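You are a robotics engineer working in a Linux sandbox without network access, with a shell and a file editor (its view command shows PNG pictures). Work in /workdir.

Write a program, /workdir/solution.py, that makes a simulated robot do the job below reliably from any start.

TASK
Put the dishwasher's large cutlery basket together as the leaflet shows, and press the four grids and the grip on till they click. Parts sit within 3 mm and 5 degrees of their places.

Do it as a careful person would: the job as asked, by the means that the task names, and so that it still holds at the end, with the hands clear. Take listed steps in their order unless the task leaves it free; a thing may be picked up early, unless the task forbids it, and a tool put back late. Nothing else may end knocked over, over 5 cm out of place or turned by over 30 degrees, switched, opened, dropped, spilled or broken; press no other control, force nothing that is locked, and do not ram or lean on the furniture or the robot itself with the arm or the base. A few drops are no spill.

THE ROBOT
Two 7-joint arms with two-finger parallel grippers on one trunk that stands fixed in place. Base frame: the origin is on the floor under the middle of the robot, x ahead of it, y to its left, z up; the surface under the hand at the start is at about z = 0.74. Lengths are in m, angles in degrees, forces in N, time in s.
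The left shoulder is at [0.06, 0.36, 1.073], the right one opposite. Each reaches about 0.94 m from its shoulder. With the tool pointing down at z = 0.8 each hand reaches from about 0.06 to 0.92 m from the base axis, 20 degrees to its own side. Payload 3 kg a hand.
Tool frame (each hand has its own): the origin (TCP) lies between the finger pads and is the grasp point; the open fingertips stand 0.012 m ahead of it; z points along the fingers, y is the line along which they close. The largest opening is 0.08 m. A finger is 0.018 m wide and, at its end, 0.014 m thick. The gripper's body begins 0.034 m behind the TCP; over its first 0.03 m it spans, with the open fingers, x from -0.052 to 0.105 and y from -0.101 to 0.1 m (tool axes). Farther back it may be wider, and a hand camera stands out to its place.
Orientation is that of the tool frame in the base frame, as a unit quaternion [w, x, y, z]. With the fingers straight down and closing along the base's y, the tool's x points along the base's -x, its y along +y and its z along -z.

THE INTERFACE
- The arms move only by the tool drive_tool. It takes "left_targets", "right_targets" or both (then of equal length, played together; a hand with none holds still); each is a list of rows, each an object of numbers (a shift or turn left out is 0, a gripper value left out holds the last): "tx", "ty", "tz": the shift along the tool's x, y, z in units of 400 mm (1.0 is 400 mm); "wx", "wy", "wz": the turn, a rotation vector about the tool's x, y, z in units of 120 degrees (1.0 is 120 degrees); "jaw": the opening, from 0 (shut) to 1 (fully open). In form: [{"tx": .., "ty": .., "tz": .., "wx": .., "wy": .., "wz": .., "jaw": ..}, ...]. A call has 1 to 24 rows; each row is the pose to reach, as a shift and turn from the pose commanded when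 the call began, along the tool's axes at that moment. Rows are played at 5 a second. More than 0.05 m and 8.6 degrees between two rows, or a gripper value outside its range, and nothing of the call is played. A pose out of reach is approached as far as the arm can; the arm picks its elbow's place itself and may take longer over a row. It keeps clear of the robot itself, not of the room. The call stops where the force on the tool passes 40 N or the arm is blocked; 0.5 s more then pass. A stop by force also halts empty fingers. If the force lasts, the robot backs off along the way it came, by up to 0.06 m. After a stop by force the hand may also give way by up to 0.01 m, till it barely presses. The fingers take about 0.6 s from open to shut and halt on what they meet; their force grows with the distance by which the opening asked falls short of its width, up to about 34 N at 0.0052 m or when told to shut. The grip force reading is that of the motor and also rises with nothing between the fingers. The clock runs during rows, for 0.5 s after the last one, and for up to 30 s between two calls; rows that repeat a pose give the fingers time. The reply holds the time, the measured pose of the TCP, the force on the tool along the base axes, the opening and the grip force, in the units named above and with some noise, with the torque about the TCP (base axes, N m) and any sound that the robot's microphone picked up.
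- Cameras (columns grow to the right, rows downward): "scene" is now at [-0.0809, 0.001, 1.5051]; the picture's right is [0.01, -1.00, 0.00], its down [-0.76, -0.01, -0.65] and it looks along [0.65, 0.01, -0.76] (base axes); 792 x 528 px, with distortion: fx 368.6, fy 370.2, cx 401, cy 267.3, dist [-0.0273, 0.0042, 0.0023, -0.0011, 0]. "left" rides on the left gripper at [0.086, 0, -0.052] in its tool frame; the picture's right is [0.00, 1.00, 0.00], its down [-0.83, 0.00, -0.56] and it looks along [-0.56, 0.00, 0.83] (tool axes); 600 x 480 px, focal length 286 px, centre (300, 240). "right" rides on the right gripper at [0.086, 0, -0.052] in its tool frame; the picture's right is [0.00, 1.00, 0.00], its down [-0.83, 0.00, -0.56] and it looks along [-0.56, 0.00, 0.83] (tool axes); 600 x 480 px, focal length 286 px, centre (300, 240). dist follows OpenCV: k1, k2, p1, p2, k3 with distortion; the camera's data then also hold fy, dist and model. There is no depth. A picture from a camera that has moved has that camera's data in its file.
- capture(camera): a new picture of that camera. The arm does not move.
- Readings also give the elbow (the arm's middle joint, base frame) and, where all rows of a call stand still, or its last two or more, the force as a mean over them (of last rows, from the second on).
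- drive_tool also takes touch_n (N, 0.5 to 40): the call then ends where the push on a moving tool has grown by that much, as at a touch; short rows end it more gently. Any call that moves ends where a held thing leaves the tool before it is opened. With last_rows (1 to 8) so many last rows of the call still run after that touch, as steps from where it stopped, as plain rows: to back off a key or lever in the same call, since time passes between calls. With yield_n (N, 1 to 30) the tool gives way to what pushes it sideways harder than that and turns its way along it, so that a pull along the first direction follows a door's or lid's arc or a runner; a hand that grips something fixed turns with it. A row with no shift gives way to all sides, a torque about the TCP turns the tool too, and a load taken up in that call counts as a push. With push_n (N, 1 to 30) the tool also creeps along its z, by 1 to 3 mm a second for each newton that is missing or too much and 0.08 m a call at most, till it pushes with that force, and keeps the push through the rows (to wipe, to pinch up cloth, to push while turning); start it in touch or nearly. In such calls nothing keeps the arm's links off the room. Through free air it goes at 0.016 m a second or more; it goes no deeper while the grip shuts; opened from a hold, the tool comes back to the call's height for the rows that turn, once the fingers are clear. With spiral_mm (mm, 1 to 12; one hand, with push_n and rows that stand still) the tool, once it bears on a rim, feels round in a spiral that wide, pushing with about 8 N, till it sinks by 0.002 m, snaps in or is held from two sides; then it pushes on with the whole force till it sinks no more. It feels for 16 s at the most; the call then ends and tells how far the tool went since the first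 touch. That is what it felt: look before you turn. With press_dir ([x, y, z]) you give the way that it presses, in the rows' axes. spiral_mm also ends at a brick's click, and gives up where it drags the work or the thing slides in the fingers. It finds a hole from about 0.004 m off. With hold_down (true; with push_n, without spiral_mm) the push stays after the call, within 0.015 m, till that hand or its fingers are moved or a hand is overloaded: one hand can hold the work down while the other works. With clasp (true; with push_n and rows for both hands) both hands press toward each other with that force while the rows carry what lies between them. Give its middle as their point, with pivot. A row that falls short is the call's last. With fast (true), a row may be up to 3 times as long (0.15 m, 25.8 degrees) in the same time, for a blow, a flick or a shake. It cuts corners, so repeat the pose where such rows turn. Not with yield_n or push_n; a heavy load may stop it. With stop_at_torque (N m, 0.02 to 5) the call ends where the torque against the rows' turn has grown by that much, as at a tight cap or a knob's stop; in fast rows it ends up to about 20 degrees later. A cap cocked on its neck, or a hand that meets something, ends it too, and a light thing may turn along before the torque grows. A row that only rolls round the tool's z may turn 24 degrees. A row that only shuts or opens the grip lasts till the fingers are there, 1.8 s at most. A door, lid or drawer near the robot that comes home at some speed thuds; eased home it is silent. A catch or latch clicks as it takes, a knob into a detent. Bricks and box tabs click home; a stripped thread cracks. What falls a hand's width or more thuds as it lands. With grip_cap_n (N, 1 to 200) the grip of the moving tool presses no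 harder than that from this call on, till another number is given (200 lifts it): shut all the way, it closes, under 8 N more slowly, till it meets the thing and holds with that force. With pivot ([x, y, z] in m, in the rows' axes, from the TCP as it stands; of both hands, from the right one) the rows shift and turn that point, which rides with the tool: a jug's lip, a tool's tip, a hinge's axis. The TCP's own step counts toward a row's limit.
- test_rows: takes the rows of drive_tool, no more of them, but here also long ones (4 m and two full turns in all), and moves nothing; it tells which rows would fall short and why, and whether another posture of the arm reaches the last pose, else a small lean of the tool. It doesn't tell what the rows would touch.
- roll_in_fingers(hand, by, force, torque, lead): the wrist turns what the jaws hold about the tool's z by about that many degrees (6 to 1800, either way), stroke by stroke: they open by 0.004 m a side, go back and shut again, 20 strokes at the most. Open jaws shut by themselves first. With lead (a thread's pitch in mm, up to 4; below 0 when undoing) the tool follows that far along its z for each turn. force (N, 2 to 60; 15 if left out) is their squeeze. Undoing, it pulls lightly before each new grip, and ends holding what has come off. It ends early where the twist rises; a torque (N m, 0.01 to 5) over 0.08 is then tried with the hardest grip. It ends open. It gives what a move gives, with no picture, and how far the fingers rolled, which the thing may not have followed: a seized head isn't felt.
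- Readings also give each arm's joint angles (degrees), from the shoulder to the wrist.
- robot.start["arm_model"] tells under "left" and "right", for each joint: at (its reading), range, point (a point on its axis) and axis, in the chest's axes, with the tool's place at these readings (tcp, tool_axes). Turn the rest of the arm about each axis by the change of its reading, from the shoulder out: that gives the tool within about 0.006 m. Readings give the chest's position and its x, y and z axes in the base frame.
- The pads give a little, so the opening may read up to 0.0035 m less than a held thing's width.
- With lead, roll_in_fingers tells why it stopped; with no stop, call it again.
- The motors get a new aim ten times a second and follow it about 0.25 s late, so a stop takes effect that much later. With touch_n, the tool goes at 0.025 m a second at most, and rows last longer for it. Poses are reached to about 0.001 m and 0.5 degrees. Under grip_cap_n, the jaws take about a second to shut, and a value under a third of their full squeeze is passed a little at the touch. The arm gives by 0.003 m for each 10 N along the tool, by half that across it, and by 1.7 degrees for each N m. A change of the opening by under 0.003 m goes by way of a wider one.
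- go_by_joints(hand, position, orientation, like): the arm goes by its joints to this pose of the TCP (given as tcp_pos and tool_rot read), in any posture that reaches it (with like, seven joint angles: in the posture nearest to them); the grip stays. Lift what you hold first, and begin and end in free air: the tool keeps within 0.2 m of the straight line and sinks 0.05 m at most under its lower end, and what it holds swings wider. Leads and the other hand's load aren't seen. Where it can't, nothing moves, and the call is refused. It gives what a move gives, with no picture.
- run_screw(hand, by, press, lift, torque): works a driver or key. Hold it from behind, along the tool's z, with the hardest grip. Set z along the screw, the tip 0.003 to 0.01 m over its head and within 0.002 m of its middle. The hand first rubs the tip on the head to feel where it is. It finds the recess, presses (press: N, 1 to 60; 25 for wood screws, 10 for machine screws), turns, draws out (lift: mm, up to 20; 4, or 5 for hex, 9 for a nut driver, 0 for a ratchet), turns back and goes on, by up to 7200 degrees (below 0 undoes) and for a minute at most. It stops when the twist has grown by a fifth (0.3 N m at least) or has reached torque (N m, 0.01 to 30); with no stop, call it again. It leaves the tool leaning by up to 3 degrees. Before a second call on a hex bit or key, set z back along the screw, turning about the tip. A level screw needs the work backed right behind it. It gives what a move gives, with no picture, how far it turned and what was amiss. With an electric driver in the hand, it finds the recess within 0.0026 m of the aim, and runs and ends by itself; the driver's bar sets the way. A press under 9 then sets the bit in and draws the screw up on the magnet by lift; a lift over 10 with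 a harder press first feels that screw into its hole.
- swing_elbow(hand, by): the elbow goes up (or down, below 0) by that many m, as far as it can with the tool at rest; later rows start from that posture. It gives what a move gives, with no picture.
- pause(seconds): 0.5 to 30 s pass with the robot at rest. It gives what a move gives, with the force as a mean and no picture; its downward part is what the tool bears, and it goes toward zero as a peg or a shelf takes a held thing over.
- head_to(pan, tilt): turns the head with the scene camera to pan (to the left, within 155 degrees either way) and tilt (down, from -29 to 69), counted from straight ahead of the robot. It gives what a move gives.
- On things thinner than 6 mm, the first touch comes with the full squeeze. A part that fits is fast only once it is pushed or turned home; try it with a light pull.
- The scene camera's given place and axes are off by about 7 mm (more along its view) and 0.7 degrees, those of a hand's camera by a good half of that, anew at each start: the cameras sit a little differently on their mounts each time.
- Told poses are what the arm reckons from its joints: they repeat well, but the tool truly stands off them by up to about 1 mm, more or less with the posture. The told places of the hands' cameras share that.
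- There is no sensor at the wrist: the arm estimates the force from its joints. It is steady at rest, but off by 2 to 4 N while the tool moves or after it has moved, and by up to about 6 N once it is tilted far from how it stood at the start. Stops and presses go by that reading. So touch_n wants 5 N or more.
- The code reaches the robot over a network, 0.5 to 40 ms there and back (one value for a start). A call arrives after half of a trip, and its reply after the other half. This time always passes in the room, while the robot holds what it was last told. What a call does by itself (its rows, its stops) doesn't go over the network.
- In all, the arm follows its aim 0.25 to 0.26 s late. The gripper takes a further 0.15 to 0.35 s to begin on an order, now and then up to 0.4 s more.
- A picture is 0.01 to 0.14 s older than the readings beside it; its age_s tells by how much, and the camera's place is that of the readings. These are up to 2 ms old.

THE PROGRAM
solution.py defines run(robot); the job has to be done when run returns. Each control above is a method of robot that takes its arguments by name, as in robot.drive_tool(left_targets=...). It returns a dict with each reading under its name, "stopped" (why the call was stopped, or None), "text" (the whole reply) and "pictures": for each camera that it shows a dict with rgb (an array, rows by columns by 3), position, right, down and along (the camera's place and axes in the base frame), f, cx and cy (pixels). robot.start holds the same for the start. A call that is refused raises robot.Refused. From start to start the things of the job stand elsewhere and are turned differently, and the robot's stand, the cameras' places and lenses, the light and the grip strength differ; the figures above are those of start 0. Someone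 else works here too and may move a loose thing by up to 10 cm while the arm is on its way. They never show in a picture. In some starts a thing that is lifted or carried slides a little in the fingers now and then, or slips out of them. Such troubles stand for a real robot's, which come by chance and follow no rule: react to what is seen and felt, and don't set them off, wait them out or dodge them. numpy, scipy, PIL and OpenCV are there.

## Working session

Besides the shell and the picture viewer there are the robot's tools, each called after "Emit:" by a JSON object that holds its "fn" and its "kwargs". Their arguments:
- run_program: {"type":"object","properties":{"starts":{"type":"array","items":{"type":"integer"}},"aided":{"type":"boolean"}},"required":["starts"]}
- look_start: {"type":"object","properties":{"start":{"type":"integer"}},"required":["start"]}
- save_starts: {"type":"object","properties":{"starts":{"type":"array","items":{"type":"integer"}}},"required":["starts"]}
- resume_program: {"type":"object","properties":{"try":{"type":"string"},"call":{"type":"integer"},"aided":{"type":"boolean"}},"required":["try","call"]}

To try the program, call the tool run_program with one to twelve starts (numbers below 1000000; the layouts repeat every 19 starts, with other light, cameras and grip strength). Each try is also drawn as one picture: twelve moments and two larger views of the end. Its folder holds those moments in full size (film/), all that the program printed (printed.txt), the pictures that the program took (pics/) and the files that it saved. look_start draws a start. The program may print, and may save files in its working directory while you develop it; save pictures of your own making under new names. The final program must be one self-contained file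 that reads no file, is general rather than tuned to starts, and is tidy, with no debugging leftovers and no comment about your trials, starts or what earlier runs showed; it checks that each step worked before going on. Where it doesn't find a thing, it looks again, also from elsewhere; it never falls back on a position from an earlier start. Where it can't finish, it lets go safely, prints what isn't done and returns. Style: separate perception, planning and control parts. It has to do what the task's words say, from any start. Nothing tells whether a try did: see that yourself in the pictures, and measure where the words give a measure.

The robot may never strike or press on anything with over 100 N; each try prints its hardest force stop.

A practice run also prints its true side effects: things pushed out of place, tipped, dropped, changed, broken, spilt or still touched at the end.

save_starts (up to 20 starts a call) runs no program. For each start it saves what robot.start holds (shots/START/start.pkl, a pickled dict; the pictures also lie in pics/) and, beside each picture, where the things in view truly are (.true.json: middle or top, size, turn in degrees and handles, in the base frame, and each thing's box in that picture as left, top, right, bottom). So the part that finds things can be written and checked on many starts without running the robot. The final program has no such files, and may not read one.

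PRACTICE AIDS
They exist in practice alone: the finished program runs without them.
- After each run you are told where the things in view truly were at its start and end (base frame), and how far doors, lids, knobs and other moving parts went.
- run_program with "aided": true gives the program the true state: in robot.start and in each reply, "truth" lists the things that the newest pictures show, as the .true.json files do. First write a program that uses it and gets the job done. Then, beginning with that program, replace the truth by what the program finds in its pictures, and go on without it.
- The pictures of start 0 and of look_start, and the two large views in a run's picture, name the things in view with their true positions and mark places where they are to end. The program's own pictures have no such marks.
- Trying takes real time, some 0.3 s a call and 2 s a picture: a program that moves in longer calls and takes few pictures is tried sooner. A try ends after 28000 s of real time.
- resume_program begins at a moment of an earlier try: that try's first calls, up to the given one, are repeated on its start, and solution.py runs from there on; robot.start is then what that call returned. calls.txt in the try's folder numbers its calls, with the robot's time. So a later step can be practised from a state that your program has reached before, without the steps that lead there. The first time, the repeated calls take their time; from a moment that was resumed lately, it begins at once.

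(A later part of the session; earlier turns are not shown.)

```bash
cd /workdir/dev; cat p3_scene.py p5_control.py
```

```text
# --------------------------------------------------------------------------------------
# The scene: what is known about the things on the table, and how pictures change it
# --------------------------------------------------------------------------------------

CELLS = np.array([(x, y) for x in np.arange(0.35, 1.0, 0.1) for y in np.arange(-0.7, 0.75, 0.1)])
STANDING = spread((4, 4, 1), (0.2, 0.2, 3))
MOUNTING = spread(4, 0.6)
OWN_ARM = spread(0.5, 0.07)
OTHER_ARM = spread(1.5, 0.25)


class Thing:
    def __init__(self, kind, pose, tried=()):
        self.kind, self.pose = kind, pose
        self.tried = list(tried)        # the hands and grasps that have been tried on it

    def body(self, sigma=None):
        return Body(self.kind.shape, Estimate(self.pose, sigma))

    @property
    def middle(self):
        return apply(self.pose, self.kind.middle)

    @property
    def fallen(self):
        return not self.kind.clicks and self.kind is not LEAFLET and lean_of(self.pose) > 8

    def distance(self, point):
        return self.kind.hull.distance(apply(inverse(self.pose), [point]))[0]

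    def overlaps(self, other):
        """Is it so near to another thing that it must be a mere likeness of that?"""
        alike = self.kind.shape.tone == other.kind.shape.tone or other.kind is LEAFLET
        margin = 0.008 if self.kind is other.kind is GRID else 0.025 if alike else 0.002
        return min(self.distance(other.middle), other.distance(self.middle)) < margin


def both_ways(pose):
    return [pose, pose @ turn("z", 180)]


def least_turned(poses, reference):
    return min(poses, key=lambda pose: apart(pose, reference)[1])


def levelled(pose):
    return shift(pose[0, 3], pose[1, 3], TABLE) @ turn("z", yaw_of(pose))


def looseness(thing):
    """How far a thing may differ from the way in which it was taken to rest."""
    if thing.kind is BASKET:
        return spread((5, 5, 3), (0.5, 0.5, 3))
    if thing.fallen:
        return spread(5, 6)
    return spread((5, 5, 3), 6 if thing.kind.clicks else (1.5, 1.5, 3))


def depths(picture):
    """The heights above their true ones at which things may seem to stand in a picture."""
    return np.arange(-9, 10, 3) * MM if picture.mount.error is None else (0,)


class Scene:
    def __init__(self):
        self.basket = self.leaflet = None
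        self.loose = []         # parts that are still to be fitted
        self.fitted = []        # (kind, seat) of those in the basket
        self.dropped = set()    # the kinds of part that may lie about anyhow
        self.posts = np.zeros((1, 3))       # points on the posts from which plates have been taken

    def known(self, kind):
        return [part for part in self.loose if part.kind is kind]

    def missing(self, kind):
        """How many parts of a kind are neither fitted nor known to be loose."""
        return [each for each, _ in STEPS[len(self.fitted):]].count(kind) - len(self.known(kind))

    def goals(self, seat):
        return both_ways(self.basket.pose @ seat)

    def contents(self):
        return [Thing(kind, self.basket.pose @ seat) for kind, seat in self.fitted] if self.basket else []

    def things(self, *without):
        everything = [self.basket, self.leaflet, *self.loose, *self.contents()]
        return [thing for thing in everything if thing is not None and thing not in without]

    def screens(self, *without):
        """Bodies that only hide what is behind them."""
        return [thing.body() for thing in self.things(*without)]

    def hulls(self, target=None):
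        """Plain bodies for the large things that block the view, but for one that holds the target."""
        return [Body(thing.kind.hull, Estimate(thing.pose)) for thing in (self.leaflet, self.basket)
                if thing and (target is None or thing.distance(target) > 0)]

    def cloud(self, *without):
        """Points all over the things, for the hands to keep away from."""
        return np.concatenate([apply(thing.pose, thing.kind.skin) for thing in self.things(*without)] + [self.posts])

    def take_away(self, part):
        self.loose.remove(part)
        if part.kind in POSTS and not part.fallen:
            self.posts = np.r_[self.posts, apply(part.pose, POSTS[part.kind].skin(6 * MM))]

    def take_stock(self, picture, kind):
        """Note the missing parts of a kind that a picture shows."""
        self.loose += self.detect(picture, kind)[:self.missing(kind)]

    def detect(self, picture, kind):
        """Things of a kind that a picture seems to show and that aren't known yet, the likeliest first."""
        known, screens = self.things(), self.screens()
        starts = [pose for pose in self._candidates(picture, kind) if not any(map(Thing(kind, pose).overlaps, known))]
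        starts = [pose for start in distinct(starts, 4 * MM, 4)
                  for pose in likely_poses(picture, kind, start, screens, 7.5 * MM, 4, heights=depths(picture))[:1]]
        bodies = [fitted_from([picture], kind, start, looseness(Thing(kind, start)), screens) for start in starts]
        bodies.sort(key=lambda body: -body.merit)
        found = []
        for body in bodies:
            thing = Thing(kind, body.pose)
            if (body.support > kind.sure and body.count > kind.least and body.merit > 0.3 * bodies[0].merit
                    and not any(map(thing.overlaps, known + found))):
                found.append(thing)
        return found

    def _candidates(self, picture, kind):
        """Rough poses at which a picture may show a kind of thing: as it is laid out, or also as it may land."""
        hulls, floor, dropped = self.hulls(), TRAY_FLOOR / 2, kind in self.dropped
        half_turn, whole_turn = np.arange(0, 180, 5), np.arange(0, 360, 6)
        if kind is LEAFLET:
            cells = [cell for cell in CELLS if cell[0] > 0.7 and abs(cell[1]) < 0.4]
            rest = shift(z=TABLE + floor) @ LEAFLET_LEAN
            return search(picture, kind, rest, cells, np.arange(-114, -65, 3), 0.05, 6, hulls, "white")
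        if kind.clicks:
            heights = [floor] + dropped * ([0.09, 0.122] if kind is GRIP else [0.09])   # on the basket, on its handle
            return [pose for height in heights
                    for pose in search(picture, kind, kind.resting(height=height), orange_spots(picture, height + 0.01),
                                       half_turn, 0.025, 10, hulls, "orange")]
        distances = np.linalg.norm(np.c_[CELLS, np.full(len(CELLS), TABLE)] - picture.pose[:3, 3], axis=1)
        cells = CELLS[distances < (0.55 if dropped else 0.8)]
        ways = [(kind.resting(height=floor), half_turn, 10 if kind is DIVIDER else 3)]
        ways += [(kind.resting(attitude, floor), whole_turn, 3) for attitude in FALLEN if dropped]
        return [pose for rest, yaws, count in ways for tone in (kind.hull.tone, "busy")
                for pose in search(picture, kind, rest, busy_cells(picture, cells, apply(rest, kind.middle)[2], hulls),
                                   yaws, 0.05, count, hulls, tone)]

    def confirm(self, part, pictures):
        """Measure a loose part in close pictures, or in the first alone if they disagree. Tells whether it is there."""
        for count in range(len(pictures), 0, -1):
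            body = track(pictures[:count], part.kind, part.pose, looseness(part), self.screens(part))
            if body.weakest > 0.5 * part.kind.sure and body.support > part.kind.sure and body.count > 60:
                part.pose = body.pose
                return True
        return False

    def measure_basket(self, picture, hidden_by=(), anywhere=False):
        """The basket's pose in one picture, near where it was or also anywhere; None if it isn't seen.

        One that has been moved is taken to have kept the order of its ends.
        """
        def fitted_near(pose):
            self.basket = Thing(BASKET, least_turned(both_ways(pose), last.pose) if last else pose)
            others = [*self.screens(self.basket), *hidden_by]
            return track([picture], BASKET, self.basket.pose, looseness(self.basket), others, heights=depths(picture))

        last = self.basket
        bodies = [fitted_near(last.pose)] if last else []
        if anywhere and not any(body.support > 0.7 for body in bodies):
            self.basket = None
            roughs = [levelled(pose) for pose in self._candidates(picture, BASKET)
                      if not last or apart(pose, last.pose)[0] < 0.2]
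            to_beat = 1.2 * bodies[0].merit if last else 0
            bodies += [body for body in map(fitted_near, distinct(roughs, 0.015, 6))
                       if body.support > 0.55 and body.count > BASKET.least and body.merit >= to_beat]
        body = max(bodies, key=lambda each: each.merit, default=None)
        if body is None or body.support < 0.5 or body.count < 100:
            self.basket = last
            return None
        self.basket = Thing(BASKET, levelled(body.pose))
        return body.pose

    def measure_leaflet(self, pictures):
        """Place the leaflet, which the hands must not brush, as well as these pictures allow."""
        sigma = spread((8, 8, 3), (0.5, 0.5, 3))
        starts = [self.leaflet] if self.leaflet else self.detect(pictures[0], LEAFLET)[:1]
        for start in starts:
            body = track(pictures, LEAFLET, start.pose, sigma, self.screens(self.leaflet))
            self.leaflet = Thing(LEAFLET, body.pose if body.support > 0.4 else start.pose)

    def calibrate(self, mount, pictures):
        """Find how a hand's camera truly sits, from its pictures of the basket. Tells whether they agree."""
        seen = [self.measure_basket(picture, anywhere=picture is pictures[0]) for picture in pictures]
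        usable = [(picture, pose) for picture, pose in zip(pictures, seen) if pose is not None]
        if len(usable) < 3:
            return False
        for picture, pose in usable:
            picture.shift_view(pose, self.basket.pose)
            picture.sway.sigma = OWN_ARM
        basket, mount.sigma = self.basket.body(spread((10, 10, 0.5), (0.05, 0.05, 5))), MOUNTING
        fit([picture for picture, _ in usable], [basket, *self.screens(self.basket)], (2, 2, 2, 1.5))
        sways = [np.abs(to_vector(picture.sway.pose)) for picture, _ in usable]
        mount.sigma = None
        for picture in pictures:
            picture.sway = Estimate(np.eye(4))
        if basket.weakest < 0.45 or np.any(sways > 4 * OWN_ARM):
            mount.pose, mount.error = mount.prior, None
            return False
        self.basket.pose = levelled(basket.pose)
        return True

    def _align(self, pictures, hidden_by):
        """Fit the basket to the working hand's picture (the first) and to the other's, whose arm errs otherwise."""
        seen = [self.measure_basket(picture, hidden_by, picture is pictures[-1]) for picture in reversed(pictures)]
        if all(pose is None for pose in seen):
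            return None
        if len(seen) == 2 and seen[0] is not None:
            if np.any(np.greater(apart(seen[0], self.basket.pose), (0.007, 2.5))):
                return None
            pictures[1].shift_view(seen[0], self.basket.pose)
        basket = self.basket.body(STANDING)
        for picture in pictures[1:]:
            picture.sway.sigma = OTHER_ARM
        fit(pictures, [basket, *self.screens(self.basket), *hidden_by])
        for picture in pictures:
            picture.sway.sigma = None
        self.basket.pose = levelled(basket.pose)
        return basket

    def gauge(self, pictures, part, tool):
        """Measure a held part and the basket together, as the working arm sees them.

        Returns the basket's pose; None if it isn't where it was, or the part isn't seen.
        """
        basket = self._align(pictures, [part.body()])
        if basket is None:
            return None
        sigma = in_fingers(tool, part.pose)
        held = track(pictures, part.kind, part.pose, sigma, self.screens(), tool @ turn("x", 90))
        held.estimate.prior = squeezed(tool, held.pose)
        for picture in pictures[1:]:
            picture.sway.sigma = OTHER_ARM
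        fit(pictures, [basket, held, *self.screens(self.basket)], (3, 2, 2, 1.5))
        if min(basket.support, held.support) < 0.4 or min(basket.count, held.count) < 50:
            return None
        part.pose, self.basket.pose = held.pose, levelled(basket.pose)
        return basket.pose

    def offset_from_seat(self, pictures, kind, seat):
        """How a part sits, counted from its seat; None if it isn't seen there."""
        basket = self._align(pictures, [Thing(kind, self.basket.pose @ seat).body()])
        if basket is None:
            return None
        bodies = [fitted_from(pictures, kind, raised(basket.pose @ seat, height), spread((1, 1, 2), 1), self.screens())
                  for height in (0, 0.005, 0.01, 0.016, 0.022, 0.03, 0.04)]
        part = max(bodies, key=lambda body: body.support * (1.1 if body is bodies[0] else 1.0))
        if part.support < 0.4 or part.count < 25:
            return None
        return inverse(basket.pose @ seat) @ part.pose


def pinched_axis(tool, pose):
    """Which of a part's axes the fingers close along."""
    return np.argmax(np.abs(pose[:3, :3].T @ tool[:3, 1]))


def in_fingers(tool, pose):
    """How far a held part may differ from its last known pose: it shifts and turns between the pads."""
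    pinched = np.arange(3) == pinched_axis(tool, pose)
    return spread(np.where(pinched, 1, 3), np.where(pinched, 3, 1))


def squeezed(tool, pose):
    """The nearest pose that the fingers allow a part: square to the pads and midway between them."""
    local = inverse(tool) @ pose
    normal = local[:3, pinched_axis(tool, pose)]
    square = from_vector(np.r_[0, 0, 0, np.cross(normal, (0, np.sign(normal[1]), 0))]) @ local
    square[1, 3] = 0
    return tool @ square


# ======================================================================================
# Control: one arm with its gripper and its camera
# ======================================================================================

REST_JOINTS = [-27, -35, 0, 150, 0, 64, -12]


class Trouble(Exception):
    """Something went wrong that a fresh look and another try may mend."""


class Lost(Trouble):
    """A part has gone astray; `part` tells where it last was."""

    def __init__(self, message, part):
        super().__init__(message)
        self.part = part


class Stuck(Trouble):
    """Trying again is of no use."""


class Hand:
    def __init__(self, robot, side):
        self.robot, self.side = robot, side
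        self.mount = Estimate(np.eye(4))
        self.load = self.hold = None    # the kind of part in the fingers, and the tool's pose in that part's frame
        self.width = 0.0                # of what the fingers hold
        self.clicked = False
        self.read(robot.start)

    def read(self, reply):
        self.pose = shift(*reply[f"{self.side}_tcp_pos"])
        self.pose[:3, :3] = Rotation.from_quat(np.roll(reply[f"{self.side}_tool_rot"], -1)).as_matrix()
        self.gap = reply[f"{self.side}_finger_gap"]
        self.elbow = np.array(reply[f"{self.side}_elbow"])
        self.twisted = abs(reply[f"{self.side}_joint angles"][2]) > 35
        self.stopped = reply["stopped"]
        self.clicked |= "snap" in reply["text"]

    @property
    def part(self):
        return Thing(self.load, self.pose @ inverse(self.hold))

    @property
    def holds_by_face(self):
        return lean_of(self.hold @ DOWN) > 60

    @property
    def hang(self):
        """How far the load reaches below the tool."""
        return self.pose[2, 3] - apply(self.part.pose, self.load.hull.corners)[:, 2].min() if self.load else 0.0

    def balls(self, *poses):
        """The room that the arm takes up now, and at some poses nearby."""
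        return np.concatenate([arm_balls(self.side, pose, self.elbow) for pose in (self.pose, *poses)])

    def rows(self, poses, gap=None):
        steps = np.array([to_vector(inverse(self.pose) @ pose) for pose in poses])
        for last, step in zip(steps[:, 3:], steps[1:, 3:]):
            if np.linalg.norm(step - last) > np.pi:       # past half a circle, keep turning the same way round
                step *= 1 - 2 * np.pi / np.linalg.norm(step)
        rows = [dict(zip(("tx", "ty", "tz", "wx", "wy", "wz"), step.tolist())) for step in steps / spread(400, 120)]
        if gap is not None:
            rows[0]["jaw"] = gap / WIDE
        return {f"{self.side}_targets": rows}

    def can_follow(self, poses):
        """Ask the robot whether the arm gets through some poses."""
        try:
            return "fall short" not in self.robot.test_rows(**self.rows(poses[::-1 - len(poses) // 24][::-1]))["text"]
        except self.robot.Refused:
            return False

    def drive(self, poses, gap=None, **options):
        """Play poses as rows. Tells whether they were played to their end."""
        for first in range(0, len(poses), 24):
            batch = poses[first:first + 24]
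            try:
                self.read(self.robot.drive_tool(**self.rows(batch, gap), **options))
            except self.robot.Refused as refusal:
                raise Trouble(f"the {self.side} arm refused a move: {refusal}") from None
            if self.load and (self.gap < 0.4 * self.width or "left the tool" in (self.stopped or "")):
                part, self.load = self.part, None
                raise Lost(f"the {part.kind.name} slipped out of the {self.side} hand", part)
            if self.stopped or np.any(np.greater(apart(batch[-1], self.pose), (0.012, 3))):
                return False
        return True

    def follow(self, poses, gap=None):
        """Go along poses through free air, and come to rest at the last."""
        if not self.drive([*poses, poses[-1]], gap):
            raise Trouble(f"the {self.side} hand didn't get through: {self.stopped or 'it fell short'}")

    def unwind(self):
        """Go to rest by the joints, which also gets the arm out of a posture in which it is stuck."""
        goal = rest_pose(self.side)
        turned = np.roll(Rotation.from_matrix(goal[:3, :3]).as_quat(), 1)
        try:
            self.read(self.robot.go_by_joints(hand=self.side, position=goal[:3, 3].tolist(),
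                                              orientation=turned.tolist(), like=REST_JOINTS))
        except self.robot.Refused as refusal:
            raise Trouble(f"the {self.side} arm can't get back to rest: {refusal}") from None

    def move(self, goal, gap=None):
        """Go straight to a pose nearby."""
        self.follow(between(self.side, self.pose, goal), gap)

    def rise(self, height):
        self.move(raised(self.pose, height))

    def lower(self, goal, start, end, step, force=8.0, gap=None):
        """Come straight down on a goal between two heights above it, till a touch. Returns the height reached."""
        heights = np.linspace(start, end, 1 + int(np.ceil(abs(start - end) / step)))
        poses = between(self.side, self.pose, raised(goal, start)) + [raised(goal, height) for height in heights[1:]]
        if not self.drive(poses, gap, touch_n=force) and not self.stopped:
            raise Trouble(f"the {self.side} hand fell short")
        return self.height_over(goal)

    def height_over(self, goal):
        return self.pose[2, 3] - goal[2, 3]

    def grip(self, gap):
        self.drive([self.pose], gap)

    def take(self, part, grasp):
        """Close the fingers on a part. Tells whether they met its width; if not, they open again."""
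        if self.stopped:
            self.rise(1.2 * MM)     # fingertips that bear on something would jam
        hold = inverse(part.pose) @ self.pose @ inverse(grasp.approach) @ grasp.hold
        self.grip(0)
        if max(grasp.width - 3 * MM, 0.4 * grasp.width) < self.gap < grasp.width + 2 * MM:
            self.load, self.hold, self.width, self.clicked = part.kind, hold, grasp.width, False
        else:
            self.grip(max(grasp.opening, min(self.gap + 0.016, WIDE)))
        return self.load is not None

    def release(self):
        self.load = None
        self.grip(min(self.gap + 0.016, WIDE))

    def picture(self, other):
        """A picture in which this hand's fingers and the other hand hide what is behind them."""
        data = self.robot.capture(camera=self.side)["pictures"][self.side]
        blinds = [(fingers(self.gap), self.pose), (KNUCKLES, self.pose),
                  (fingers(other.gap), other.pose), (PALM, other.pose)]
        return Picture(data, self.mount, [Body(shape, Estimate(pose)) for shape, pose in blinds])
```

```bash
cd /workdir/dev; cat p1_shapes.py p4_planning.py
```

```text
# ======================================================================================
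# The parts. Sizes in mm; each frame has x along the part and z up
# ======================================================================================

class Shape:
    """A union of boxes, with points sampled along its convex edges."""

    def __init__(self, boxes=(), tone=None, spacing=4.0, plain=(), lowest=-np.inf, top=np.inf):
        """Boxes are (x0, x1, y0, y1, z0, z1); plain ones hide things but give no edge points.

        Edges count from the height `lowest` up, where they stand against the background; from the
        height `top` up they also count where they show by their shading alone.
        """
        self.boxes = np.sort(np.reshape(list(boxes) + list(plain), (-1, 3, 2)), axis=2).transpose(0, 2, 1) * MM
        self.bounds = np.array([self.boxes[:, 0].min(axis=0), self.boxes[:, 1].max(axis=0)])
        self.corners = np.array([corner for box in self.boxes for corner in itertools.product(*box.T)])
        self.tone = tone
        points, tangents, faces = [np.zeros((0, 3))], [np.zeros((0, 3))], [np.zeros((0, 2, 3))]
        for box, axis, i, j in itertools.product(self.boxes[:len(boxes)], range(3), (0, 1), (0, 1)):
            u, v = (axis + 1) % 3, (axis + 2) % 3
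            length = box[1, axis] - box[0, axis]
            count = max(1, round(length / (spacing * MM)))
            line = np.zeros((count, 3))
            line[:, axis] = box[0, axis] + (np.arange(count) + 0.5) * length / count
            line[:, u], line[:, v] = box[i, u], box[j, v]
            first, second, along = np.eye(3)[u] * (2 * i - 1), np.eye(3)[v] * (2 * j - 1), np.eye(3)[axis]
            line = line[line[:, 2] >= lowest * MM]
            for a, b, c in itertools.product((-1, 1), (-1, 1), (-6, 6)):
                if (a, b) != (-1, -1):
                    line = line[self.distance(line + 0.1 * MM * (a * first + b * second + c * along)) > 0]
            points.append(line)
            tangents.append(np.tile(along, (len(line), 1)))
            faces.append(np.tile([first, second], (len(line), 1, 1)))
        self.points, self.tangents, self.faces = map(np.concatenate, (points, tangents, faces))
        self.creases = self.points[:, 2] >= top * MM
        self.outward = self.faces.sum(axis=1)
        self.outward[self.creases & (self.outward[:, 2] > 0), 2] = 0

    def distance(self, points):
        """How far each point is from the shape; 0 inside it."""
        gaps = np.maximum(np.maximum(self.boxes[:, 0] - points[:, None], points[:, None] - self.boxes[:, 1]), 0)
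        return np.sqrt(np.min(np.sum(gaps ** 2, axis=2), axis=1))

    def skin(self, spacing):
        """Points all over the boxes' faces."""
        faces = []
        for low, high in self.boxes:
            ticks = [np.linspace(a, b, int(np.ceil((b - a) / spacing)) + 1) for a, b in zip(low, high)]
            block = np.stack(np.meshgrid(*ticks), axis=-1).reshape(-1, 3)
            faces.append(block[np.any((block == low) | (block == high), axis=1)])
        return np.concatenate(faces)


def bars(low, high, windows, border, bar=3.0):
    """Spans of the frame and the bars of a row of equal windows."""
    first, last = np.broadcast_to(border, 2)
    pitch = (high - low - first - last + bar) / windows
    inner = [low + first + k * pitch for k in range(1, windows)]
    return [(low, low + first)] + [(end - bar, end) for end in inner] + [(high - last, high)]


def lattice(xs, ys, zs):
    """Boxes of a panel with windows, from its bars' spans along each axis (one span: its thickness)."""
    spans = [xs, ys, zs]
    whole = [(each[0][0], each[-1][1]) for each in spans]
    return [sum(whole[:axis] + [span] + whole[axis + 1:], ())
            for axis in range(3) if len(spans[axis]) > 1 for span in spans[axis]]


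def mirrored(boxes):
    """The boxes with their mirror images in x and in y."""
    images = {tuple(np.sort(np.reshape(box, (3, 2)) * [[x], [y], [1]]).ravel())
              for box in boxes for x in (1, -1) for y in (1, -1)}
    return sorted(images)


class Kind:
    """A sort of thing: its detailed shape, a plain hull to search and to steer by, and how it is fitted.

    A picture has to bear out `least` of its edge points for it to count as found. `widths` are what the fingers
    close on, along its y and, where they can, its x, and `tips` is the height on it that they reach down to. `depth`
    is how far it travels from its first touch to its seat.
    """

    def __init__(self, name, shape, hull, least, tips=0.0, widths=(), depth=0.0, clicks=False):
        self.name, self.shape, self.hull, self.least, self.clicks = name, shape, hull, least, clicks
        self.tips, self.widths, self.depth = tips * MM, np.multiply(widths, MM), depth * MM
        self.sure = 0.7 if shape.tone == "orange" else 0.45     # the share of its edges that a picture must bear out
        self.middle = hull.bounds.mean(axis=0)
        self.skin = hull.skin(8 * MM)

    def resting(self, attitude=np.eye(4), height=0.0):
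        """Its pose when it rests in an attitude at a height above the table, with its middle over the origin."""
        pose = attitude @ shift(*-self.middle)
        return raised(pose, TABLE + height - apply(pose, self.shape.corners)[:, 2].min())


def make_basket():
    rows = bars(0, 92, 4, (9, 6.8), 2.6)
    side = lattice(bars(-112, 112, 24, 6.1, 2.6), [(61, 64)], rows)
    end = lattice([(109, 112)], bars(-61, 61, 13, 5.8, 2.6), rows)
    floor = [(-109, 109, -61, 61, 0, 4)]
    ribs = [(31.7, 35, 56, 61, 4, 91.9), (39, 42.3, 56, 61, 4, 91.9), (104, 109, 2.5, 5.8, 4, 91.9)]
    shape = Shape(mirrored(side + end), "dark", 5, floor + mirrored(ribs), lowest=20, top=91)
    return Kind("basket", shape, Shape([(-112, 112, -64, 64, 0, 92)], "dark", 9), 250)


def make_wall():
    panel = lattice(bars(-108.5, 108.5, 23, 6, 2.8), [(-2, 2)], bars(0, 88, 4, 6, 2.8))
    handle = [(24.5, 31.5, -2.4, 2.4, 88, 118), (-31.5, 31.5, -2.4, 2.4, 118, 128)]
    ribs = [(31.7, 35, -7, 7, 0, 87.9), (39, 42.3, -7, 7, 0, 87.9)]
    shape = Shape(panel + mirrored(handle), "dark", 4, mirrored(ribs), top=87)
    hull = Shape([(-108.5, 108.5, -2, 2, 0, 88)] + mirrored(handle), "dark", 8)
    return Kind("handle wall", shape, hull, 180, tips=112, widths=[4], depth=88)


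def make_divider():
    panel = lattice(bars(-29.1, 29.1, 5, 6.2, 3.4), [(-1.55, 1.55)], bars(0, 88, 4, (5.5, 6.2), 3.4))
    hull = Shape([(-29.1, 29.1, -1.5, 1.5, 0, 88)], "white", 5)
    return Kind("divider", Shape(panel, "white", 3, top=0), hull, 90, tips=72, widths=[3], depth=88)


def make_grid():
    plate = lattice(bars(-37, 37, 4, 5, 3.1), bars(-30.5, 30.5, 4, 5, 3.1), [(8, 11)])
    fin = [(-15, 15, -2.5, 2.5, 11, 25)]
    skirts = mirrored([(31.5, 34, -12, 12, 0, 8), (-15.5, 15.5, 25.5, 28, 0, 8)])
    shape = Shape(plate, "orange", 2.5, fin + skirts, lowest=10.9, top=10.9)
    hull = Shape([(-37, 37, -30.5, 30.5, 8, 11)], "orange", 5, fin + [(-32, 32, -26, 26, 0, 8)])
    return Kind("grid", shape, hull, 60, tips=14, widths=[5, 30], depth=8, clicks=True)


def make_grip():
    block = [(-36.3, 36.3, -7, 7, 0, 16)]
    shape, hull = Shape(block, "orange", 1.5), Shape(block, "orange", 3)
    return Kind("grip", shape, hull, 50, tips=4.5, widths=[14, 72.6], depth=10, clicks=True)


def make_leaflet():
    """Its board, which leans back; the frame's z runs up along it."""
    board = [(-210, 210, 0, 2, 0, 301)]
    return Kind("leaflet", Shape(board, "white", 8), Shape(board, "white", 15), 40)


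BASKET, WALL, DIVIDER, GRID, GRIP, LEAFLET = (
    make() for make in (make_basket, make_wall, make_divider, make_grid, make_grip, make_leaflet))

TABLE = 0.74
TRAY_FLOOR = 4 * MM
TALLEST = 0.14              # nothing but the leaflet stands higher above the table
LEAFLET_LEAN = turn("x", -30)
# The slotted posts that a plate stands in on its tray, in the plate's frame
POSTS = {WALL: Shape(plain=mirrored([(61, 89, -6, 6, 0, 24)])), DIVIDER: Shape(plain=[(-14, 14, -6, 6, 0, 24)])}
# How a plate may come to rest after a fall: flat, propped up by something, or leaning against it
FALLEN = [turn("y", roll) @ turn("x", pitch)
          for pitch, roll in ((90, 0), (75, 0), (90, 15), (60, 0), (75, 15), (75, -15), (40, 0), (20, 0))]

# The leaflet's steps: each part with its seat in the basket's frame
STEPS = [(WALL, shift(z=4 * MM)),
         *[(DIVIDER, shift(x * 37 * MM, y * 31.5 * MM, 4 * MM) @ turn("z", 90)) for x in (-1, 1) for y in (-1, 1)],
         *[(GRID, shift(x * 73.8 * MM, y * 31.5 * MM, 84 * MM)) for x in (-1, 1) for y in (-1, 1)],
         (GRIP, shift(z=122 * MM))]

# The hand in the tool's frame
CAMERA = shift(0.0866, 0, -0.052) @ turn("y", -34.18) @ turn("z", 90)
PALM = Shape(plain=[(-32, 32, -103, 103, -105, -35), (-52, 60, -30, 30, -120, -55), (60, 108, -22, 22, -90, -32),
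                    (-65, 65, -65, 65, -300, -120)])
KNUCKLES = Shape(plain=[(-34, 34, -103, 103, -60, -33)])      # what the hand's own camera sees of the palm
WIDE = 0.08


@functools.lru_cache(maxsize=64)
def fingers(gap):
    """The two fingers in the tool's frame, a little larger than they are."""
    inner = gap / MM / 2 - 1.5
    boxes = [(-11, 11, inner, inner + 18, -14, 13), (-14, 14, inner + 4, inner + 30, -45, -14)]
    return Shape(plain=mirrored(boxes))



# ======================================================================================
# Planning: reach, clearance, routes, viewpoints and grasps
# ======================================================================================

SIDES = {"left": 1, "right": -1}
DOWN = turn("y", 180)       # fingers down, the camera on the robot's side of them
ARM_GAP = 0.04              # kept between the two arms
LOOK_HEIGHT = 0.06          # of the last look at a part, above its grasp
CRUISE = TABLE + TALLEST + 0.012    # the lowest point of what is carried


def tool_pose(place, yaw=0.0, pitch=0.0):
    """A tool pose; with a pitch the fingers point away from the camera's side."""
    return shift(*place) @ turn("z", yaw) @ turn("y", -pitch) @ DOWN


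def rest_pose(side):
    return tool_pose((0.38, 0.52 * SIDES[side], 1.08), 15 * SIDES[side])


def shoulder(side):
    return np.array([0.06, 0.36 * SIDES[side], 1.073])


def bearing(side, point):
    x, y, _ = point - shoulder(side)
    return np.arctan2(y, x) / DEG


def wrist(side, tool):
    flange = apply(tool, [0, 0, -0.207])
    outward = flange - shoulder(side)
    outward -= tool[:3, 2] * (outward @ tool[:3, 2])
    return flange - 0.088 * outward / np.linalg.norm(outward)


def heading(side, tool):
    """The tool's yaw, in the turn that the last joint allows, and that joint's angle."""
    rotation, base = (tool @ DOWN)[:3, :3], bearing(side, wrist(side, tool))
    yaw = np.arctan2(rotation[1, 0] - rotation[0, 1], rotation[0, 0] + rotation[1, 1]) / DEG
    joint = (SIDES[side] * (yaw - base) + 225) % 360 - 225
    return base + SIDES[side] * joint, joint


def slack(side, tool):
    """How far a pose lies inside the arm's reach; below 0 outside it."""
    place = wrist(side, tool)
    stretch = np.linalg.norm(place - shoulder(side))
    off_trunk = place[0] - 0.17
    return min(0.712 - stretch, stretch - 0.25, off_trunk, (150 - abs(heading(side, tool)[1] + 45)) * 0.004)


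def arm_balls(side, tool, elbow=None):
    """Middles and radii of balls that cover the hand and the forearm; an unknown elbow is taken to be up."""
    start, end = shoulder(side), wrist(side, tool)
    if elbow is None:
        span = np.linalg.norm(end - start)
        along = (end - start) / span
        up = np.array([0, 0, 1]) - along * along[2]
        ahead = (span ** 2 + 0.327 ** 2 - 0.393 ** 2) / (2 * span)
        elbow = start + along * ahead + up / np.linalg.norm(up) * np.sqrt(max(0.327 ** 2 - ahead ** 2, 0))
    hand = np.array([(0, 30, -10, 35), (0, -30, -10, 35), (0, 65, -70, 55), (0, -65, -70, 55), (0, 0, -70, 55),
                     (85, 0, -55, 35), (0, 0, -145, 65), (0, 0, -225, 70)]) * MM
    return np.c_[np.r_[apply(tool, hand[:, :3]), np.linspace(end, elbow, 6)], np.r_[hand[:, 3], [0.075] * 6]]


def arm_gap(side, tools, balls):
    """The least room between an arm at some tool poses and the other arm's balls."""
    mine = np.concatenate([arm_balls(side, tool) for tool in tools])[:, None]
    return np.min(np.linalg.norm(mine[..., :3] - balls[:, :3], axis=2) - mine[..., 3] - balls[:, 3])


def opposite(side):
    return "right" if side == "left" else "left"


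def clearance(cloud, tool, fingers_shape=None):
    """The room between the hand and the things, the trays' rims included."""
    near = apply(inverse(tool), cloud)
    near = near[np.all(np.abs(near - (0, 0, -0.12)) < (0.18, 0.18, 0.25), axis=1)]
    shapes = [PALM, fingers_shape] if fingers_shape else [PALM]
    over_rims = apply(tool, PALM.corners)[:, 2].min() - TABLE - 0.015
    return min([over_rims] + [shape.distance(near).min(initial=0.07) for shape in shapes])


def between(side, start, goal, step=0.035):
    """Poses from a start to a goal, in steps that the arm takes, turning the way that the wrist can."""
    yaws = [heading(side, pose)[0] for pose in (start, goal)]
    leans = [to_vector(turn("z", -yaw) @ pose @ DOWN)[3:] for yaw, pose in zip(yaws, (start, goal))]
    ends = np.array([np.r_[pose[:3, 3], yaw * DEG, lean] for pose, yaw, lean in zip((start, goal), yaws, leans)])
    change = ends[1] - ends[0]
    steps = max(1, int(np.ceil(max(np.linalg.norm(change[:3]) / step, np.linalg.norm(change[3:]) / (7 * DEG)))))
    return [shift(*row[:3]) @ turn("z", row[3] / DEG) @ from_vector(np.r_[0, 0, 0, row[4:]]) @ DOWN
            for row in np.linspace(*ends, steps + 1)[1:]]


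def routes(side, start, goal, cloud, gap, hang):
    """Ways that lead up, across and down to a goal, clear of the things, the most direct first.

    `hang` is how far a load reaches below the tool.
    """
    def lifted(pose, height, pull=0.0):
        inward = (shoulder(side) - pose[:3, 3]) * (1, 1, 0)
        return shift(*inward / np.linalg.norm(inward) * pull) @ raised(pose, max(0, height - pose[2, 3]))

    def room(poses):
        return min(min(clearance(cloud, pose, shape), slack(side, pose) + 0.02) for pose in poses)

    shape, cruise = fingers(gap), CRUISE + (hang or 0.04)
    ways = [[lifted(start, height), lifted(start, height, pull), lifted(goal, height, pull), lifted(goal, height)]
            for pull in (0, 0.08, 0.16) for height in (cruise, cruise + 0.07)]
    ways.append([lifted(start, cruise), lifted(start, cruise, 0.08), rest_pose(side), lifted(goal, cruise)])
    if not hang and np.linalg.norm((goal - start)[:2, 3]) < 0.12:
        ways.insert(0, [])
    enough, tried = min(0.02, room([start, goal]) - 2 * MM), []
    for way in ways:
        poses = [start]
        for stop in way + [goal]:
            if np.abs(stop - poses[-1]).max() > 1e-4 or len(poses) == 1 and stop is goal:
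                poses += between(side, poses[-1], stop)
        if not any(np.array_equal(poses, other) for _, other in tried):
            tried.append((room(poses), poses))
            if tried[-1][0] >= enough:
                yield poses[1:]
    for space, poses in sorted(tried, key=lambda each: -each[0]):
        if min(enough - 0.005, 0.004) < space < enough:
            yield poses[1:]


def view_of(target, distance, yaw, pitch):
    """The tool pose from which the hand's camera looks straight at a point."""
    camera = tool_pose((0, 0, 0), yaw, pitch) @ CAMERA
    return tool_pose(target - apply(camera, [0, 0, distance]), yaw, pitch)


def viewpoints(side, target, distance, yaws, pitch, scene, balls=None):
    """Tool poses with a free view of a point, unlike each other and clear of an arm's balls; the wished one first."""
    def cost(view):
        off = min(abs((view[1] - yaw + 180) % 360 - 180) for yaw in yaws)
        return (off / 25) ** 2 + ((view[0] - distance) / 0.05) ** 2 + ((view[2] - pitch) / 15) ** 2

    views = itertools.product(distance + np.arange(-0.04, 0.21, 0.04), np.arange(-180, 180, 10), range(-20, 36, 5))
    shape, cloud, hulls, given = fingers(WIDE), scene.cloud(), scene.hulls(target), []
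    for view in sorted(views, key=cost):
        tool = view_of(target, *view)
        if (tool[2, 3] > TABLE + TALLEST + 0.04 and slack(side, tool) > 0.005 and abs(heading(side, tool)[1]) < 110
                and all(apart(tool, other)[0] > 0.06 for other in given)
                and (balls is None or arm_gap(side, [tool], balls) > ARM_GAP + 0.02)
                and not screened(tool @ CAMERA, target, hulls)[0] and clearance(cloud, tool, shape) > 0.04):
            given.append(tool)
            yield tool


class Grasp:
    """A way to take a part, given by the tool's poses in the part's frame after and before the fingers close.

    They come down `play` wider than the part, and still get hold of it if a touch stops them `leeway` short.
    """

    def __init__(self, hold, approach, width, cost, play=0.02, leeway=3 * MM):
        self.hold, self.approach, self.width, self.cost, self.leeway = hold, approach, width, cost, leeway
        self.opening = min(width + play, WIDE)


@functools.lru_cache(maxsize=None)
def top_grasps(kind):
    """The ways to take a part from above, as it is to be set, the plainest first.

    The tool may close across it, lean in the plane between its fingers, sit off the middle, or come rolled, in
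    which case the part turns to the pads as they close.
    """
    ways = [(across, 0, 0.0) for across in range(len(kind.widths))]
    if kind is GRIP:
        ways += [(0, roll, offset) for roll in (0, 12, -12) for offset in (0, 0.02, -0.02) if roll or offset]
    grasps, leans = [], (0, 8, -8, 14, -14, 20, -20, 28, -28, -40)
    for (across, roll, offset), lean, flip in itertools.product(ways, leans, (0, 180)):
        height = kind.tips + (12 * np.cos(lean * DEG) + 9 * np.sin(abs(lean) * DEG) + 0.35 * abs(roll)) * MM
        hold = tool_pose((offset, 0, height), flip + 90 * across, lean)
        rolled = shift(z=kind.middle[2]) @ turn("x", roll) @ shift(z=-kind.middle[2])
        cost = abs(lean) + 2 * abs(roll) + 800 * abs(offset) + 400 * kind.widths[across] * across
        grasps.append(Grasp(hold, rolled @ hold, kind.widths[across], cost))
    return sorted(grasps, key=lambda grasp: grasp.cost)


@functools.lru_cache(maxsize=None)
def face_grasps(kind):
    """The ways to take a plate that lies flat, which leave its top free: by its side edges, or by a pair of ribs."""
    width, sideways, back = (58.2, (0,), 6) if kind is DIVIDER else (10.6, (37, -37), 10)
    holds = [turn("z", face) @ tool_pose(np.array([x, -back, z]) * MM, 90, 90)
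             for z in (30, 44, 18, 6) for x in sideways for face in (0, 180)]
    return [Grasp(hold, hold, width * MM, abs(hold[2, 3] / MM - 30) / 2, 0.009, 8 * MM) for hold in holds]


def meeting_poses(giver):
    """Where a hand holds out a plate, half upright, for the other one to take."""
    return both_ways(shift(0.42, 0.03 * SIDES[giver], 0.96) @ turn("x", 45 * SIDES[giver]))


def strain(side, tool, height, cloud, fingers_shape=None):
    """How hard it is for a hand to come down to a pose from a height above it; infinite if it can't."""
    reach = min(slack(side, tool), slack(side, raised(tool, height)))
    room = clearance(cloud, tool, fingers_shape) if reach > 0 and lean_of(tool @ DOWN) < 55 else 0
    if room < 4 * MM:
        return np.inf
    return 1000 * (max(0.02 - reach, 0) + max(0.02 - room, 0)) + abs(heading(side, tool)[1] + 10) / 30


def plan_setting(side, kind, hold, goals, cloud):
    """The best of the goals for a part that the tool holds at `hold`: (strain, goal, height of the release).

    A divider slides down the last bit by itself, which keeps the palm off the handle.
    """
    def rating(goal, height):
        tool = raised(goal @ hold, height)
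        return strain(side, tool, kind.depth + 0.06 - height, cloud) + 1500 * (height - heights[0])

    heights = (0.018, 0.03, 0.042) if kind is DIVIDER else (0.0,)
    rated = [(rating(goal, height), goal, height) for goal in goals for height in heights]
    return min(rated, key=lambda each: each[0])


def plan_transfer(part, goals, cloud, sides=SIDES, grasps=top_grasps):
    """The best hand and grasp to take a part to one of the goals: (strain, side, grasp)."""
    best = (np.inf, None, None)
    for grasp, side in itertools.product(grasps(part.kind), sides):
        total = grasp.cost + 20 * part.tried.count((side, grasp))
        if total < best[0]:
            total += strain(side, part.pose @ grasp.approach, LOOK_HEIGHT + 0.1, cloud, fingers(grasp.opening))
        if total < best[0]:
            total += plan_setting(side, part.kind, grasp.hold, goals, cloud)[0]
        if total < best[0]:
            best = (total, side, grasp)
    return best


def free_places(cloud):
    """Shifts to bare spots of the table in front of the robot, the roomiest and handiest first."""
    tree = cKDTree(cloud[:, :2])
    spots = sorted(itertools.product(np.arange(0.38, 0.7, 0.04), np.arange(-0.24, 0.2, 0.04)),
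                   key=lambda spot: abs(spot[0] - 0.48) + abs(spot[1]) - 3 * min(tree.query(spot)[0], 0.13))
    return [shift(*spot) for spot in spots if tree.query(spot)[0] > 0.07][:12]


def plan_relay(part, goals, cloud):
    """For a part that no one grasp takes to a goal: the poses on the table where it can be taken anew."""
    for place, yaw in itertools.product(free_places(cloud), (0, 90, 45, 135)):
        stop = place @ turn("z", yaw) @ part.kind.resting()
        if (plan_transfer(Thing(part.kind, stop), goals, cloud)[0] < 30
                and plan_transfer(part, both_ways(stop), cloud)[0] < np.inf):
            return both_ways(stop)
    return None


def plan_handover(plate, goals, cloud):
    """For a plate that lies flat: (strain, the hand that picks it up, its pose). A divider may go either way up."""
    poses = [plate.pose] + [plate.pose @ shift(z=2 * plate.kind.middle[2]) @ turn("y", 180)] * (plate.kind is DIVIDER)
    options = []
    for giver in SIDES:
        onward = plan_transfer(Thing(plate.kind, meeting_poses(giver)[0]), goals, cloud, [opposite(giver)])[0]
        options += [(onward + plan_transfer(Thing(plate.kind, pose, plate.tried), meeting_poses(giver), cloud, [giver],
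                                            face_grasps)[0], giver, pose) for pose in poses]
    return min(options, key=lambda option: option[0])


def plan_drag(part, cloud):
    """For a part that lies too near to something for a grasp: a hand, and the poses between which it drags it clear.

    The way leads toward the robot rather than sideways, where the trays stand.
    """
    def room(offset):
        return tree.query(skin[:, :2] + offset)[0].min()

    def free_for_grasp(offset):
        tools = [(shift(*offset) @ part.pose @ grasp.approach, fingers(grasp.opening)) for grasp in grasps]
        return any(clearance(cloud, tool, shape) > 0.01 for tool, shape in tools if lean_of(tool @ DOWN) < 55)

    grasps = (face_grasps if part.fallen else top_grasps)(part.kind)[:6]
    tree, skin = cKDTree(cloud[:, :2]), apply(part.pose, part.kind.skin)
    inner = part.middle + 0.7 * (skin - part.middle)
    spot = raised(shift(*inner[tree.query(inner[:, :2])[0].argmax()]), 0.016)
    touches = [(side, spot @ tool_pose((0, 0, 0), yaw, pitch), abs(pitch) / 3)
               for side, yaw, pitch in itertools.product(SIDES, range(0, 360, 10), (0, 10, -20, -40))]
    touches.sort(key=lambda touch: touch[2] + strain(*touch[:2], 0.16, cloud, fingers(0)))
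    offsets = [length * np.array([np.cos(angle), np.sin(angle)])
               for length in np.arange(0.015, 0.17, 0.015) for angle in np.arange(0, 360, 15) * DEG]
    shares = np.linspace(0, 1, 8)
    for offset in sorted(offsets, key=lambda offset: np.linalg.norm(offset) + offset[0] / 2 + abs(offset[1])):
        if (part.middle[0] + offset[0] > 0.36 and free_for_grasp(offset)
                and all(room(share * offset) > min(room(0) - 2 * MM, 5 * MM) for share in shares)):
            for side, tool, _ in touches[:12]:
                way = [shift(*share * offset) @ tool for share in shares]
                if all(strain(side, pose, 0.1, cloud, fingers(0)) < np.inf for pose in way):
                    return side, tool, shift(*offset) @ tool
    return None
```

```bash
cd /workdir/dev; cat t118b.py offl.py e11.py t80.py; diff p2_vision.py old8/p2_vision.py
```

```text
exec(open('/workdir/dev/offl.py').read())
R=Run('026_start118'); VERB[0]=False
base=Outline._hues
def adaptive(self,inner,outer):
    sums = np.zeros((len(self.index), 3))
    np.add.at(sums, self.patches, contrasts(self.picture, None, self.pixels[None], self.normals, 1.0)[0])
    return (0.7 * sums / (np.linalg.norm(sums, axis=1, keepdims=True) + 0.1))[self.patches]
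def shade(self,inner,outer):
    if self.body.shape.tone!='orange': return base(self,inner,outer)
    return np.where((is_orange(inner)&(outer.sum(1)>3*inner.sum(1)))[:,None],TONES['dark'],TONES['orange'])
def mixed(self,inner,outer):
    a=adaptive(self,inner,outer)
    if self.body.shape.tone!='orange': return a
    s=np.zeros(len(inner)); n=np.zeros(len(inner)); np.add.at(s,self.patches,(inner-outer)@TONES['orange']); np.add.at(n,self.patches,1)
    return np.where(((s/np.maximum(n,1))[self.patches]>20)[:,None],TONES['orange'],a)
for nm in sys.argv[1:]:
  Outline._hues={'glare':base,'shade':shade,'adaptive':adaptive,'mixed':mixed}[nm]
  for r,l in ((285,286),(295,296),(305,306),(314,315),(324,325),(334,335),(351,352),(361,362)):
    pics,tool=R.pair('%d_left'%l,'%d_right'%r,.0041)
    S=R.scene(7,int(apply(inverse(R.basket),tool[:3,3])[0]<0))
    p0=tool@inverse(top_grasps(GRID)[0].hold); part=Thing(GRID,p0@shift(-.0038,0,-.001)@turn('y',8))
    b=S.gauge(pics,part,tool); print(nm,r,'->',b is not None,q(),vec(inverse(p0)@last[-1].pose),flush=True)
# offline replay of pictures from runs without the harness
exec(open('/workdir/dev/tools.py').read())
import json
_track=track; VERB=[True]
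def track(pictures,kind,pose,*a,**k):
    b=_track(pictures,kind,pose,*a,**k)
    if VERB[0]: print('      track',kind.name,vec(inverse(pose)@b.pose),'%.2f/%.2f/%d'%(b.support,b.weakest,b.count))
    return b
_fit=fit; last=[]
def fit(p,b,*a):
    o=_fit(p,b,*a); last[:]=[x for x in b if x.estimate.sigma is not None]; return o
class Run:
    def __init__(s,name):
        s.d='/workdir/runs/%s/pics/'%name; s.mount={k:Estimate(np.eye(4)) for k in SIDES}; cache='/tmp/cal_%s.pkl'%name
        if not os.path.exists(cache):
            VERB[0]=False; S=Scene(); names=sorted(os.path.basename(f)[:-4] for f in glob.glob(s.d+'*.png'))[4:]
            S.measure_basket(s.pic(names[0])[0],anywhere=True)
            for side in ('right','left'):
                ns=[n for n in names[1:9] if side in n][:4]
                print(ns,S.calibrate(s.mount[side],[s.pic(n)[0] for n in ns]),vec(s.mount[side].pose))
            pickle.dump(({k:(m.pose,m.error) for k,m in s.mount.items()},S.basket.pose),open(cache,'wb')); VERB[0]=True
        m,s.basket=load(cache)
        for k in m: s.mount[k].pose,s.mount[k].error=m[k]
    def pic(s,n):
        j=json.load(open(s.d+n+'.json')); j['rgb']=np.ascontiguousarray(cv2.imread(s.d+n+'.png')[...,::-1]); p=Picture(j,s.mount[n[4:]]); t=p.told@inverse(CAMERA)
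        p.blinds=[Body(fingers(.08),Estimate(t)),Body(KNUCKLES,Estimate(t))]; return p,t
    def pair(s,own,obs,gap):
        (a,ta),(b,tb)=s.pic(own),s.pic(obs)
        for p,t,g,t2,g2 in ((a,ta,gap,tb,.08),(b,tb,.08,ta,gap)):
            p.blinds=[Body(x,Estimate(q)) for x,q in ((fingers(g),t),(KNUCKLES,t),(fingers(g2),t2),(PALM,t2))]
        return [a,b],ta
    def scene(s,n,flip=0):
        S=Scene(); S.basket=Thing(BASKET,s.basket@turn('z',180*flip)); S.fitted=STEPS[:n]; return S
def q(): return ['%.2f/%.2f/%d'%(x.support,x.weakest,x.count) for x in last]

# ---- wall only ----
del STEPS[1:]
from tools import *
import json,copy
d='/workdir/runs/024_start80/pics/'
def pic(n,mount):
    j=json.load(open(d+n+'.json')); j['rgb']=np.ascontiguousarray(cv2.imread(d+n+'.png')[...,::-1]); p=Picture(j,mount); return p,p.told@inverse(CAMERA)
_track=track
def track(pictures,kind,pose,*a,**k):
    b=_track(pictures,kind,pose,*a,**k); print('      track',kind.name,vec(inverse(pose)@b.pose),'%.2f/%.2f/%d'%(b.support,b.weakest,b.count)); return b
import tools; tools.track=track
_fit=fit; last=[]
def fit(p,b,*a):
    o=_fit(p,b,*a); last[:]=[x for x in b if x.estimate.sigma is not None]; return o
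tools.fit=fit
for r,l in ((339,340),(344,345),(350,351),(359,360),(369,370),(375,376),(385,386),(391,392),(401,402),(405,406)):
    J=snap('025_start80/job285'); S=J.scene; S.loose=[]
    pl,tl=pic('%d_left'%l,J.hands['left'].mount); pr,tr=pic('%d_right'%r,J.hands['right'].mount)
    for p,t,g,t2,g2 in ((pl,tl,.0133,tr,.08),(pr,tr,.08,tl,.0133)):
        p.blinds=[Body(s,Estimate(q)) for s,q in ((fingers(g),t),(KNUCKLES,t),(fingers(g2),t2),(PALM,t2))]
    part=Thing(GRIP,tl@inverse(top_grasps(GRIP)[0].hold))
    print(r,l,vec(tl)[:3]); b=S.gauge([pl,pr],part,tl)
    print('  ->',b is not None,['%.2f/%.2f/%d'%(x.support,x.weakest,x.count) for x in last],vec(inverse(raised(S.basket.pose@STEPS[-1][1],0.03))@part.pose),vec(S.basket.pose))
191c191
<         An orange part stands out by its colour, but in deep shade by its darkness and in glare by its brightness.
---
>         An orange part stands out by its colour, but in deep shade by its darkness.
194,197c194,195
<             light, around = inner.sum(axis=1), outer.sum(axis=1)
<             shaded = is_orange(inner) & (around > 3 * light)
<             glaring = ~is_orange(inner) & (inner[:, 0] > 1.03 * inner[:, 1]) & (light > np.maximum(1.2 * around, 300))
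<             return np.select([shaded[:, None], glaring[:, None]], [TONES["dark"], TONES["white"]], TONES["orange"])
---
>             shaded = is_orange(inner) & (outer.sum(axis=1) > 3 * inner.sum(axis=1))
>             return np.where(shaded[:, None], TONES["dark"], TONES["orange"])
```

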